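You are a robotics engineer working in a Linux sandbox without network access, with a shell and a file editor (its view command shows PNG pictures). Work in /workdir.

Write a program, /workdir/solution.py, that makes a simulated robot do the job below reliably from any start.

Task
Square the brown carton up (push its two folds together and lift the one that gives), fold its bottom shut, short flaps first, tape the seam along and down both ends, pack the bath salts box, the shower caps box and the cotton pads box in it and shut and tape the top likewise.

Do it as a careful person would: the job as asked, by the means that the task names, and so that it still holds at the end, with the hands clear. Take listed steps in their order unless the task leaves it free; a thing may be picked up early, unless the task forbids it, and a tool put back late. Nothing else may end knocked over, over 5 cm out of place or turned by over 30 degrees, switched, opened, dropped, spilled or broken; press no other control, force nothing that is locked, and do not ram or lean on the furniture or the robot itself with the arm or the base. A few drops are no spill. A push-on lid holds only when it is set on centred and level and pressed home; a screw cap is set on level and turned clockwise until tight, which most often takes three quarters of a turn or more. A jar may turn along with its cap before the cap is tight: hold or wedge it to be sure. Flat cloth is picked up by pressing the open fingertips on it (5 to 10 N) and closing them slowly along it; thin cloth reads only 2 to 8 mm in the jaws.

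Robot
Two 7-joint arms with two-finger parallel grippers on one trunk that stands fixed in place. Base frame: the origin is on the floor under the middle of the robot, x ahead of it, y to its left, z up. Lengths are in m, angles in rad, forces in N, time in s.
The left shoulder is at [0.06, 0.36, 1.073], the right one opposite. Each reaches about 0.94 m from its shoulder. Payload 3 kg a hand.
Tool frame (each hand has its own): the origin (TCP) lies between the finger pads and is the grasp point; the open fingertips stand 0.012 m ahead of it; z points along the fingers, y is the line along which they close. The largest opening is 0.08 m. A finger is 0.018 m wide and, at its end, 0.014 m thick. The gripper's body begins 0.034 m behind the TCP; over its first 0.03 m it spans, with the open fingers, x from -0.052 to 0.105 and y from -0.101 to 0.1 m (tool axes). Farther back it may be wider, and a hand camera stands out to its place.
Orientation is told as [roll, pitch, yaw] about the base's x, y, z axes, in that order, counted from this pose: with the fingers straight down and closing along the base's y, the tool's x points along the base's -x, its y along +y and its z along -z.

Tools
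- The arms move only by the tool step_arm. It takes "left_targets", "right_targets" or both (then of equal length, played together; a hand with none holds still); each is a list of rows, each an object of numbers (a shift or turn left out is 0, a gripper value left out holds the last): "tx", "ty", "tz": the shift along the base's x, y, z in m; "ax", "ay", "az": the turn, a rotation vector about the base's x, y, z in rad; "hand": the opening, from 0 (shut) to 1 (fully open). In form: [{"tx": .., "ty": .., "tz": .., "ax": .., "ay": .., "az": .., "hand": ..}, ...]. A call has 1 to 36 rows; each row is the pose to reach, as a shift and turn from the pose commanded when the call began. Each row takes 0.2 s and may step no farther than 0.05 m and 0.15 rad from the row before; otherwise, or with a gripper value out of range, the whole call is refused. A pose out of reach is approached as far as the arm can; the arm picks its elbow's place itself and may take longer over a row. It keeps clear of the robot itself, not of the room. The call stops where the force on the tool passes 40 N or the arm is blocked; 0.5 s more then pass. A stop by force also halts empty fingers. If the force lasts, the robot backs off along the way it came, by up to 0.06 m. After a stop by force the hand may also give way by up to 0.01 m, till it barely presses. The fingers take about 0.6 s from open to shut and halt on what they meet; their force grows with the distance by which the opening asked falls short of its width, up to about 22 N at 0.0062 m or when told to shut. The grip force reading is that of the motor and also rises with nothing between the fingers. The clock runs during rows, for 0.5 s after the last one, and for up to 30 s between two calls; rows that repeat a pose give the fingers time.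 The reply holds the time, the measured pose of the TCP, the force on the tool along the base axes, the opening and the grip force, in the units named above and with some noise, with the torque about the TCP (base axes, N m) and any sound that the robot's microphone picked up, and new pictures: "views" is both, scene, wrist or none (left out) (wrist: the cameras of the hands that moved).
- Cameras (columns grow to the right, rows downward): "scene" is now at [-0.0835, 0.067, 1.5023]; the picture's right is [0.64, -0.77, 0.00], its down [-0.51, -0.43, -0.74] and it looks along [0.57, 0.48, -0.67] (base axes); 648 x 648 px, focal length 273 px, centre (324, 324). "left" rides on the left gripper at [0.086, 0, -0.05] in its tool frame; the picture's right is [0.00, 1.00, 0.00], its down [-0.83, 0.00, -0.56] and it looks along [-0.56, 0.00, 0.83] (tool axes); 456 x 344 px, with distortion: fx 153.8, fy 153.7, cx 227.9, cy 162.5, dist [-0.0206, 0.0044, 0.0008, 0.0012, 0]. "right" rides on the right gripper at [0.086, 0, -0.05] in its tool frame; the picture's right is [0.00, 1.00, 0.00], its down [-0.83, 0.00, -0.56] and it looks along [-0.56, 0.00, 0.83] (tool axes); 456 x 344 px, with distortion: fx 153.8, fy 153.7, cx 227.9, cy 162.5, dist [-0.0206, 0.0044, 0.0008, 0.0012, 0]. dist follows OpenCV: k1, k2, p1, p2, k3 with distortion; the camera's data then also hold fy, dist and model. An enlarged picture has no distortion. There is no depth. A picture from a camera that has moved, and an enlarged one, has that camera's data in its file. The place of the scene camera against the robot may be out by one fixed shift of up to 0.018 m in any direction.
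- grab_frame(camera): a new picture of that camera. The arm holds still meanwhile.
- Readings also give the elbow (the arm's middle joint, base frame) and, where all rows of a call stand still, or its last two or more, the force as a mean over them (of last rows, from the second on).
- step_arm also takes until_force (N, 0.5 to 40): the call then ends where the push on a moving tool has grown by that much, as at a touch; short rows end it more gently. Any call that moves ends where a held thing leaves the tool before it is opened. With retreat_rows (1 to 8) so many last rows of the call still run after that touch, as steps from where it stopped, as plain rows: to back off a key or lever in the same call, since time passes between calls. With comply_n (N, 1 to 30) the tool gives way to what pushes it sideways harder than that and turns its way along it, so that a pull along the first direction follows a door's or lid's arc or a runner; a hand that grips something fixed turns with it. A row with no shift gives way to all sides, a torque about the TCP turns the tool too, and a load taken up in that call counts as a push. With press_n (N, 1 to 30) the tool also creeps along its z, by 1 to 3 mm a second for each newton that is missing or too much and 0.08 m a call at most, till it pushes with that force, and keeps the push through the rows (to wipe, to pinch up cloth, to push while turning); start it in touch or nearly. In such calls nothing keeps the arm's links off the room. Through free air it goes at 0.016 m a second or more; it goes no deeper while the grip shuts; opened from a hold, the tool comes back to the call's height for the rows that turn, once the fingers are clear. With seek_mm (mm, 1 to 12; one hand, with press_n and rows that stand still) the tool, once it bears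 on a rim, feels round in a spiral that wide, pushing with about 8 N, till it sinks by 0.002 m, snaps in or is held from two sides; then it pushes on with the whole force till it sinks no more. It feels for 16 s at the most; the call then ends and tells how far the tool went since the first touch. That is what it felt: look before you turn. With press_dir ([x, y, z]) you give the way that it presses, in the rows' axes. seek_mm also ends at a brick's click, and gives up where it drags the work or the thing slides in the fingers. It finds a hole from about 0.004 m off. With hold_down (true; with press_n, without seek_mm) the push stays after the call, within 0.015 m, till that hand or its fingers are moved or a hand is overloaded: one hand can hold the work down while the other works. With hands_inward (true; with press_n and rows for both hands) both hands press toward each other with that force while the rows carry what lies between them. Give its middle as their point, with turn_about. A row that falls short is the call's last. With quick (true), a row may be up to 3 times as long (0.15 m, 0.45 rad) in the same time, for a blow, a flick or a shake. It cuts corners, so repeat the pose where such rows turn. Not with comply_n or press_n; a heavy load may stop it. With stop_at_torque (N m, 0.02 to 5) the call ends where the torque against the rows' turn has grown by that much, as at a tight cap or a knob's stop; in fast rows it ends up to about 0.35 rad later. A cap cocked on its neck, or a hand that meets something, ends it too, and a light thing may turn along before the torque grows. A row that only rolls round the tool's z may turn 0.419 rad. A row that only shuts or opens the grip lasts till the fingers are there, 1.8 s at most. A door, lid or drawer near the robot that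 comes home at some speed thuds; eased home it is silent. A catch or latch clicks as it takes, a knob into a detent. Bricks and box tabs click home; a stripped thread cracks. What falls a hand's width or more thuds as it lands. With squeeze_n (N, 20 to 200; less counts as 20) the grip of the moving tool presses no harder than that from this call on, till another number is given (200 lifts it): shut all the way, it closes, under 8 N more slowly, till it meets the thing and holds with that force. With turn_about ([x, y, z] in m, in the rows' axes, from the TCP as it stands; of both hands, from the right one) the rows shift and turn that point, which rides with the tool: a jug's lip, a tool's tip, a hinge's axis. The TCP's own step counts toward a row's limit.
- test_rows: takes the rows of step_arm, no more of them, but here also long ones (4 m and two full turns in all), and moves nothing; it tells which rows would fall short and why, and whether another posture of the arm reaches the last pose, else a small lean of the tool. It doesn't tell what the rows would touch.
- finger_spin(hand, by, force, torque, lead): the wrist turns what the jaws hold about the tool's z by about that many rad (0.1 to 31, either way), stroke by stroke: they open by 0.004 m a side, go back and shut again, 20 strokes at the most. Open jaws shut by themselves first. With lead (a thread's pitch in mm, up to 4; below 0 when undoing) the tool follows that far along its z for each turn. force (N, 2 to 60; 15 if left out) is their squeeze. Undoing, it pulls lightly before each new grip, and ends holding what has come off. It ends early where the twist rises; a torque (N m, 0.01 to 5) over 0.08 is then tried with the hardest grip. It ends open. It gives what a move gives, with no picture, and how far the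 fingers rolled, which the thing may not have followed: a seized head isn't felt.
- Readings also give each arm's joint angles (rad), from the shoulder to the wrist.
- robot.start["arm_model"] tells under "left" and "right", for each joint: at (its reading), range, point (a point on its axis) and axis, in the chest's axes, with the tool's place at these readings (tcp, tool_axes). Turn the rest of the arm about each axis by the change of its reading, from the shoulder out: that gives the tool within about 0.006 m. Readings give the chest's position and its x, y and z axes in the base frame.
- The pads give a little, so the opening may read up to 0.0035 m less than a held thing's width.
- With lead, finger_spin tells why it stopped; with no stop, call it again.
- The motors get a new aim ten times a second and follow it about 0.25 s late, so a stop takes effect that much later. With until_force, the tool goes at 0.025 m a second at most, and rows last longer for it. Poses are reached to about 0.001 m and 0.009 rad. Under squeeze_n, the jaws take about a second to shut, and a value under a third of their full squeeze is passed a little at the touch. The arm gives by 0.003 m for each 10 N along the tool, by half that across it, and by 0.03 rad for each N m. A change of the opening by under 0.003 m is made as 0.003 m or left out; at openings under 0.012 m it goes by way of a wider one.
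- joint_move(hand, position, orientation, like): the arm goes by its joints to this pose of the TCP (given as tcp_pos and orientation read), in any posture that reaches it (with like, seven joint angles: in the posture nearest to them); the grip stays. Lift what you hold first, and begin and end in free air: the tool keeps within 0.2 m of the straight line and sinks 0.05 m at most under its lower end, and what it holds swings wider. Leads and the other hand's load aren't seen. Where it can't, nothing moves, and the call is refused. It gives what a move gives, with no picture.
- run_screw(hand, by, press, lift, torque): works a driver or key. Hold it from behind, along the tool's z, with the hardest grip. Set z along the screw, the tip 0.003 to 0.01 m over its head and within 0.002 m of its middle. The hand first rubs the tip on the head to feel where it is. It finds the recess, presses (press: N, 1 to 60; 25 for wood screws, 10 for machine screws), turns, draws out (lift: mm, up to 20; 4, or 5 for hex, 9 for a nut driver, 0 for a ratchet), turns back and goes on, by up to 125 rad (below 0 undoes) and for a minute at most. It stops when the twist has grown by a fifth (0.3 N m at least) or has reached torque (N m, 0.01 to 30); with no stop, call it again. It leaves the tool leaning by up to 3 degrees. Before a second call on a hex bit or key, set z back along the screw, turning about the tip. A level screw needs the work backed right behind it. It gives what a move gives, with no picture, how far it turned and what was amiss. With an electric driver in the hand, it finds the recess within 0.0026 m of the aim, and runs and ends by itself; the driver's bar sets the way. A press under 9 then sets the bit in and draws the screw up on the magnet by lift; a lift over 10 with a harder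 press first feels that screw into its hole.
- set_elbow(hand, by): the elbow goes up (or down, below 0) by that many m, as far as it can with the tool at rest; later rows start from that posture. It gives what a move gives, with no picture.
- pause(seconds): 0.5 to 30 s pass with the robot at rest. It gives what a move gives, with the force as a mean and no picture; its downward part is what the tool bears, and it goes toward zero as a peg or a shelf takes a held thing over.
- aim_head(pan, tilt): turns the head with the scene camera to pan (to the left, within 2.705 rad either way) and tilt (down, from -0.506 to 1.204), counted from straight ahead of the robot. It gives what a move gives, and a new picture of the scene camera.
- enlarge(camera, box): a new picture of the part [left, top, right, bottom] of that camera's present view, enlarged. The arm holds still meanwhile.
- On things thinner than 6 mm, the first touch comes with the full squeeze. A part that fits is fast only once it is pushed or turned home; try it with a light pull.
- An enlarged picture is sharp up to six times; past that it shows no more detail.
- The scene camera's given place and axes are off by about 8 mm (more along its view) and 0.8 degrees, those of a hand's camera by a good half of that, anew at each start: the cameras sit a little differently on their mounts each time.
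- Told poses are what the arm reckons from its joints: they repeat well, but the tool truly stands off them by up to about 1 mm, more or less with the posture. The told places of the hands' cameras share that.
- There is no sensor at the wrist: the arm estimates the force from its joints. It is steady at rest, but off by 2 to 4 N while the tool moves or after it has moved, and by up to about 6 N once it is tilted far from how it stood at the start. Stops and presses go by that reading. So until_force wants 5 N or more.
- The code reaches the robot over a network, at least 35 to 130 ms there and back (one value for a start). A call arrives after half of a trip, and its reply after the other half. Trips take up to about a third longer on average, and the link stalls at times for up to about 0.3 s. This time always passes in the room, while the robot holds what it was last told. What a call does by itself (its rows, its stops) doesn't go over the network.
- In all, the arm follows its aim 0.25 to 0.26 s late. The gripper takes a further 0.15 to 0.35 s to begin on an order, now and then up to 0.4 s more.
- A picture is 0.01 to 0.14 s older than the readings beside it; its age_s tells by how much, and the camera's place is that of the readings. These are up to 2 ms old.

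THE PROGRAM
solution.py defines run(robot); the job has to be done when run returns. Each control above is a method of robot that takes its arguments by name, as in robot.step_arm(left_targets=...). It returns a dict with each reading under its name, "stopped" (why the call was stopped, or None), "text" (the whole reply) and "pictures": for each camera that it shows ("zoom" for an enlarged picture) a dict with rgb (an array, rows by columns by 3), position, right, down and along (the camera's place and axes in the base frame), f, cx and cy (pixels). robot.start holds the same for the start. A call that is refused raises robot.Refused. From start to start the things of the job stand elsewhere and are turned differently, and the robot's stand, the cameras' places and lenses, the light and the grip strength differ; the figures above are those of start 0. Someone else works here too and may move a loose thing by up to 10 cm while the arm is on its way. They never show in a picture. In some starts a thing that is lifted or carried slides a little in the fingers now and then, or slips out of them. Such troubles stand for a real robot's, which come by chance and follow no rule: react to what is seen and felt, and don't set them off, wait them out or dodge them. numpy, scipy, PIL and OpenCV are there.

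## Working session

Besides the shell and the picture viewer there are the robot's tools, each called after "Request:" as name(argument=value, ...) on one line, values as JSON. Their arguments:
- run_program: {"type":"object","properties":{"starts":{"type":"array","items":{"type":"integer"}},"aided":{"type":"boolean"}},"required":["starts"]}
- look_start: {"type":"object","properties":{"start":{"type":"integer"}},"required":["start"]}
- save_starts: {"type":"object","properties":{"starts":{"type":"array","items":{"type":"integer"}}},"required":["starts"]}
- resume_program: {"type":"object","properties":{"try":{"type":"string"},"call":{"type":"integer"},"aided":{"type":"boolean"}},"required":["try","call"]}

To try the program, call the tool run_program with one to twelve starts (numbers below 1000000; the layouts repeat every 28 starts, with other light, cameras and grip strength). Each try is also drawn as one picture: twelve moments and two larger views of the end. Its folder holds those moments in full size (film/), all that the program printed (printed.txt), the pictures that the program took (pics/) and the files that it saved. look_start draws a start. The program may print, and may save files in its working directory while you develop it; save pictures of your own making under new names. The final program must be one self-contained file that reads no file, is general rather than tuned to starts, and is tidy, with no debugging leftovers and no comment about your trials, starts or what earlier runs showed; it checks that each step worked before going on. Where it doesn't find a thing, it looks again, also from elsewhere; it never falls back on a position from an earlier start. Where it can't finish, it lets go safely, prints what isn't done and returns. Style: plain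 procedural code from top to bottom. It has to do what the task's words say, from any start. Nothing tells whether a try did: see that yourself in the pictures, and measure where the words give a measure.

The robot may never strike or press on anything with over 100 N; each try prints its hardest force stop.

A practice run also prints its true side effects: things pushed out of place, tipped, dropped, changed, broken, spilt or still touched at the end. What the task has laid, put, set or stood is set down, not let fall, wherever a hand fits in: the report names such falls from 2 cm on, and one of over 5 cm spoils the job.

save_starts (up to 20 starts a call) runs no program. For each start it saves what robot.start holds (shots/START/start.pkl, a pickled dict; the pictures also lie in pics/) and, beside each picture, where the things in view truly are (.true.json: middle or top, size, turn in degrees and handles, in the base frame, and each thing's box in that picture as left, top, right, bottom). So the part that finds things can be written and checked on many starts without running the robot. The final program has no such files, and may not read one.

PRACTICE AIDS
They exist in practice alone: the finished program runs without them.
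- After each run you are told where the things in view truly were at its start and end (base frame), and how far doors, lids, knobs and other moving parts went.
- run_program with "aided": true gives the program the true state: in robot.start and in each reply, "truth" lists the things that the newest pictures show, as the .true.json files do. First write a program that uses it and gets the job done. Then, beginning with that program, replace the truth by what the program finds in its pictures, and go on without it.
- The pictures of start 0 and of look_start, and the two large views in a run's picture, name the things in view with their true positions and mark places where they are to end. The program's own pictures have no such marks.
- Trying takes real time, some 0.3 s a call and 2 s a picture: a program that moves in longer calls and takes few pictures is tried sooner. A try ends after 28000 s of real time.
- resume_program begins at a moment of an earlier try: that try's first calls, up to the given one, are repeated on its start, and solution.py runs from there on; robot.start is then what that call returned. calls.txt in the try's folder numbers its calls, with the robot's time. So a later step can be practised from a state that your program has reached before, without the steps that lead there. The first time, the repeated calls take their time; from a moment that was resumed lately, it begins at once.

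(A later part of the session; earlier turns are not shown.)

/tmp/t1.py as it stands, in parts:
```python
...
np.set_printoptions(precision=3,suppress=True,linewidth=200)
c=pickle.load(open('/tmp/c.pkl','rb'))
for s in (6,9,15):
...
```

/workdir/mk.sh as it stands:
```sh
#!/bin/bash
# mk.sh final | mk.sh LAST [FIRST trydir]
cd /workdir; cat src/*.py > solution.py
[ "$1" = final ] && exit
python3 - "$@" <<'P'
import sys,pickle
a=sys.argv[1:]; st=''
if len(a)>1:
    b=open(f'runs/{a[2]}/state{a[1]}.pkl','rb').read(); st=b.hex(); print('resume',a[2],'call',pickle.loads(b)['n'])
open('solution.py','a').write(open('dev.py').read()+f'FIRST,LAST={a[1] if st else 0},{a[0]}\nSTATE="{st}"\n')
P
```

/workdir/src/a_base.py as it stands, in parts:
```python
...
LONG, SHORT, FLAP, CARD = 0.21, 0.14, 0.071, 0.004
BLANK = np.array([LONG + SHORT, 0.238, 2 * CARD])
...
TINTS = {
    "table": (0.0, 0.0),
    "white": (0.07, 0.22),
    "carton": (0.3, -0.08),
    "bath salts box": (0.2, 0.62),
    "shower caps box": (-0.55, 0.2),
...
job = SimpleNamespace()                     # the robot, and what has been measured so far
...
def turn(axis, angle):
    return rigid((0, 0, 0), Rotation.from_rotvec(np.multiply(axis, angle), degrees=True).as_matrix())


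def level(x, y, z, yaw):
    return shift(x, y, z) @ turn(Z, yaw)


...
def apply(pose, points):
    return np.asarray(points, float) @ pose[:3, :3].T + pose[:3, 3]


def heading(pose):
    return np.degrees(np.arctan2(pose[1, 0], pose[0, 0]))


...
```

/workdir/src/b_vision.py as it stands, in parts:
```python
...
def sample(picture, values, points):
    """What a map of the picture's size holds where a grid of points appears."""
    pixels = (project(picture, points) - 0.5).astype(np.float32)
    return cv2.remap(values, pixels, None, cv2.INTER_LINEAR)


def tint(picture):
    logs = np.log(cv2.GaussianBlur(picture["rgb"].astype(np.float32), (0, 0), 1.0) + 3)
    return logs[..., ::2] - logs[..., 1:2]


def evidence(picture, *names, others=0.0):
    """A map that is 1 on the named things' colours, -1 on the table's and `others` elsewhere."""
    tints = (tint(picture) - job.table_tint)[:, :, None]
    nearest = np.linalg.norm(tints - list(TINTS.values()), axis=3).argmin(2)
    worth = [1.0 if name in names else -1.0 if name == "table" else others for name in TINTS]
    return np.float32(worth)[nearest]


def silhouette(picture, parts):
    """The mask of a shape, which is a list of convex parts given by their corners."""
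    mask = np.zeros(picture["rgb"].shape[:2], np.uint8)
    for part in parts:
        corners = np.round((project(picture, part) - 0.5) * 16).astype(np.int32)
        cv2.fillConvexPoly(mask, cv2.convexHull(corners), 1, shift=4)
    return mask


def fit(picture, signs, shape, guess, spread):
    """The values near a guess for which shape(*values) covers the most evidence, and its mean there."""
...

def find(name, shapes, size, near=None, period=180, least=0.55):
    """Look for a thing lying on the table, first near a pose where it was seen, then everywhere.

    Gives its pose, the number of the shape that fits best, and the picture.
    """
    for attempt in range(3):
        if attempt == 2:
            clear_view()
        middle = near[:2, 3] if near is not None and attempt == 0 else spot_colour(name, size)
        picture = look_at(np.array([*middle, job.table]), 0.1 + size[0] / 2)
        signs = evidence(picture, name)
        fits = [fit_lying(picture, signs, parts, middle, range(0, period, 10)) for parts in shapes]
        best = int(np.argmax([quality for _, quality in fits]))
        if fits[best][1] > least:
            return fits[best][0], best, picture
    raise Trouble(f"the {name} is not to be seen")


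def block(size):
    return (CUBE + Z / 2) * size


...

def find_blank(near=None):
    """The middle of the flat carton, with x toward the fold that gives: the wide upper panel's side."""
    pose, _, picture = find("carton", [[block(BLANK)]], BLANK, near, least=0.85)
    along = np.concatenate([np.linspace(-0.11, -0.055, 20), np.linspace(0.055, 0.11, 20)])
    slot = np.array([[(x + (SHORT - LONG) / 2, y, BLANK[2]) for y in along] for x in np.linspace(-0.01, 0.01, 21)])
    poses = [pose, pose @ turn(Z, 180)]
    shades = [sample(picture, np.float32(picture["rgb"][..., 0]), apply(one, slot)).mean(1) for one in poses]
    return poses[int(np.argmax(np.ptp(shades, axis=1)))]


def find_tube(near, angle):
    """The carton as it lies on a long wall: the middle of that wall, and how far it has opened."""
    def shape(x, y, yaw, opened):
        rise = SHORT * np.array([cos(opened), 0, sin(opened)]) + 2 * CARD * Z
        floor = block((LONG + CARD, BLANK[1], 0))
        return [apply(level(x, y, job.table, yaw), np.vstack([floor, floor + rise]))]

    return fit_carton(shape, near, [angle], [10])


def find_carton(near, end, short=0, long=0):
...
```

```bash
cd /workdir && python3 - <<'E'
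s=open('src/a_base.py').read()
a=s.index('    "white": ('); b=s.index('}',a)
s=s[:a]+'''    "white": (0.14, 0.16),
    "carton": (0.35, -0.16),
    "bath salts box": (0.27, 0.58),
    "shower caps box": (-0.6, 0.16),
    "cotton pads box": (0.48, 0.26),
    "tape gun": (1.15, 0.04),
    "tape": (0.59, -0.65),
'''+s[b:]
open('src/a_base.py','w').write(s)
s=open('src/b_vision.py').read()
a=s.index('    tints = (tint(picture) - job.table_tint)[:, :, None]'); b=s.index('def silhouette')
s=s[:a]+'''    distances = np.linalg.norm((tint(picture) - job.table_tint)[:, :, None] - list(TINTS.values()), axis=3)
    named = np.isin(list(TINTS), names)[distances.argmin(2)]
    return np.float32(np.where(named, 1, np.where(distances[..., 0] < 0.1, -1, others)))


'''+s[b:]
open('src/b_vision.py','w').write(s)
E
./mk.sh final; sed -i "s/^c=pickle.load/_f=m.fit\ndef f(*a):\n    v,q=_f(*a); print('q%.2f'%q,end=' '); return v,q\nm.fit=f\nc=pickle.load/" /tmp/t1.py; python3 /tmp/t1.py
```

```text
6 [-0.024 -0.199] q0.95 brow [ 2.2 -0.3] 1.3 0.4s; q0.98 red  [-1.2  0.6] 0.0 0.3s; q0.75 bath [0.3 0.2] 0.1 0.3s; q0.70 show [0.  0.5] -179.3 0.3s; q0.80 cott [0.4 0.5] 179.7 0.3s; 
9 [-0.099 -0.03 ] q0.97 brow [ 2.8 -0.3] 1.3 0.3s; q0.98 red  [-0.   0.5] -0.3 0.3s; q0.68 bath [1.3 1.2] -179.6 0.3s; q0.70 show [0.5 0.8] -0.3 0.3s; q0.77 cott [1.3 0.4] -179.7 0.3s; 
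15 [-0.081 -0.223] q0.98 brow [ 1.7 -1.2] 1.6 0.3s; q0.97 red  [-1.3  1.3] 0.4 0.3s; q0.69 bath [ 1.8 -0.2] 179.5 0.3s; q0.66 show [ 1.  -0.1] -1.2 0.3s; q0.74 cott [2.4 0.5] 179.6 0.3s; 
```

```bash
cd /workdir && python3 - <<'E'
s=open('src/b_vision.py').read()
a=s.index('def find_blank'); b=s.index('def find_tube')
s=s[:a]+'''def find_blank(near=None):
    """The middle of the flat carton, with x toward the fold that gives: the wide upper panel's side."""
    def shape(x, y, yaw):
        wide, narrow = block((LONG, BLANK[1], CARD)), block((SHORT, BLANK[1] - 2 * CARD, CARD))
        panels = [wide - X * SHORT / 2, narrow + X * LONG / 2, wide + (SHORT / 2, 0, CARD), narrow + (-LONG / 2, 0, CARD)]
        return [apply(level(x, y, job.table, yaw), panel) for panel in panels]

    def slot_contrast(pose):
        along = np.concatenate([np.linspace(-0.11, -0.055, 20), np.linspace(0.055, 0.11, 20)])
        strip = [[(x + (SHORT - LONG) / 2, y, BLANK[2]) for y in along] for x in np.linspace(-0.01, 0.01, 21)]
        return np.ptp(sample(picture, np.float32(picture["rgb"][..., 0]), apply(pose, strip)).mean(1))

    rough, _, picture = find("carton", [[block(BLANK)]], BLANK, near, least=0.85)
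    rough = max((rough, rough @ turn(Z, 180)), key=slot_contrast)
    guess = np.array([*rough[:2, 3], heading(rough)])
    (x, y, yaw), _ = fit(picture, evidence(picture, "carton", others=-0.5), shape, guess, (0.004, 0.004, 2))
    return level(x, y, job.table, yaw)


'''+s[b:]
s=s.replace('least=0.55','least=0.5')
open('src/b_vision.py','w').write(s)
E
./mk.sh final; python3 /tmp/t1.py | cut -c1-70
```

```text
6 [-0.024 -0.199] q0.95 q0.96 brow [ 4.  -0.5] 0.1 0.5s; q0.98 red  [-
9 [-0.099 -0.03 ] q0.97 q0.98 brow [ 3.2 -0.1] 0.6 0.5s; q0.98 red  [-
15 [-0.081 -0.223] q0.98 q0.99 brow [ 1.4 -1.3] 0.9 0.4s; q0.97 red  [
```

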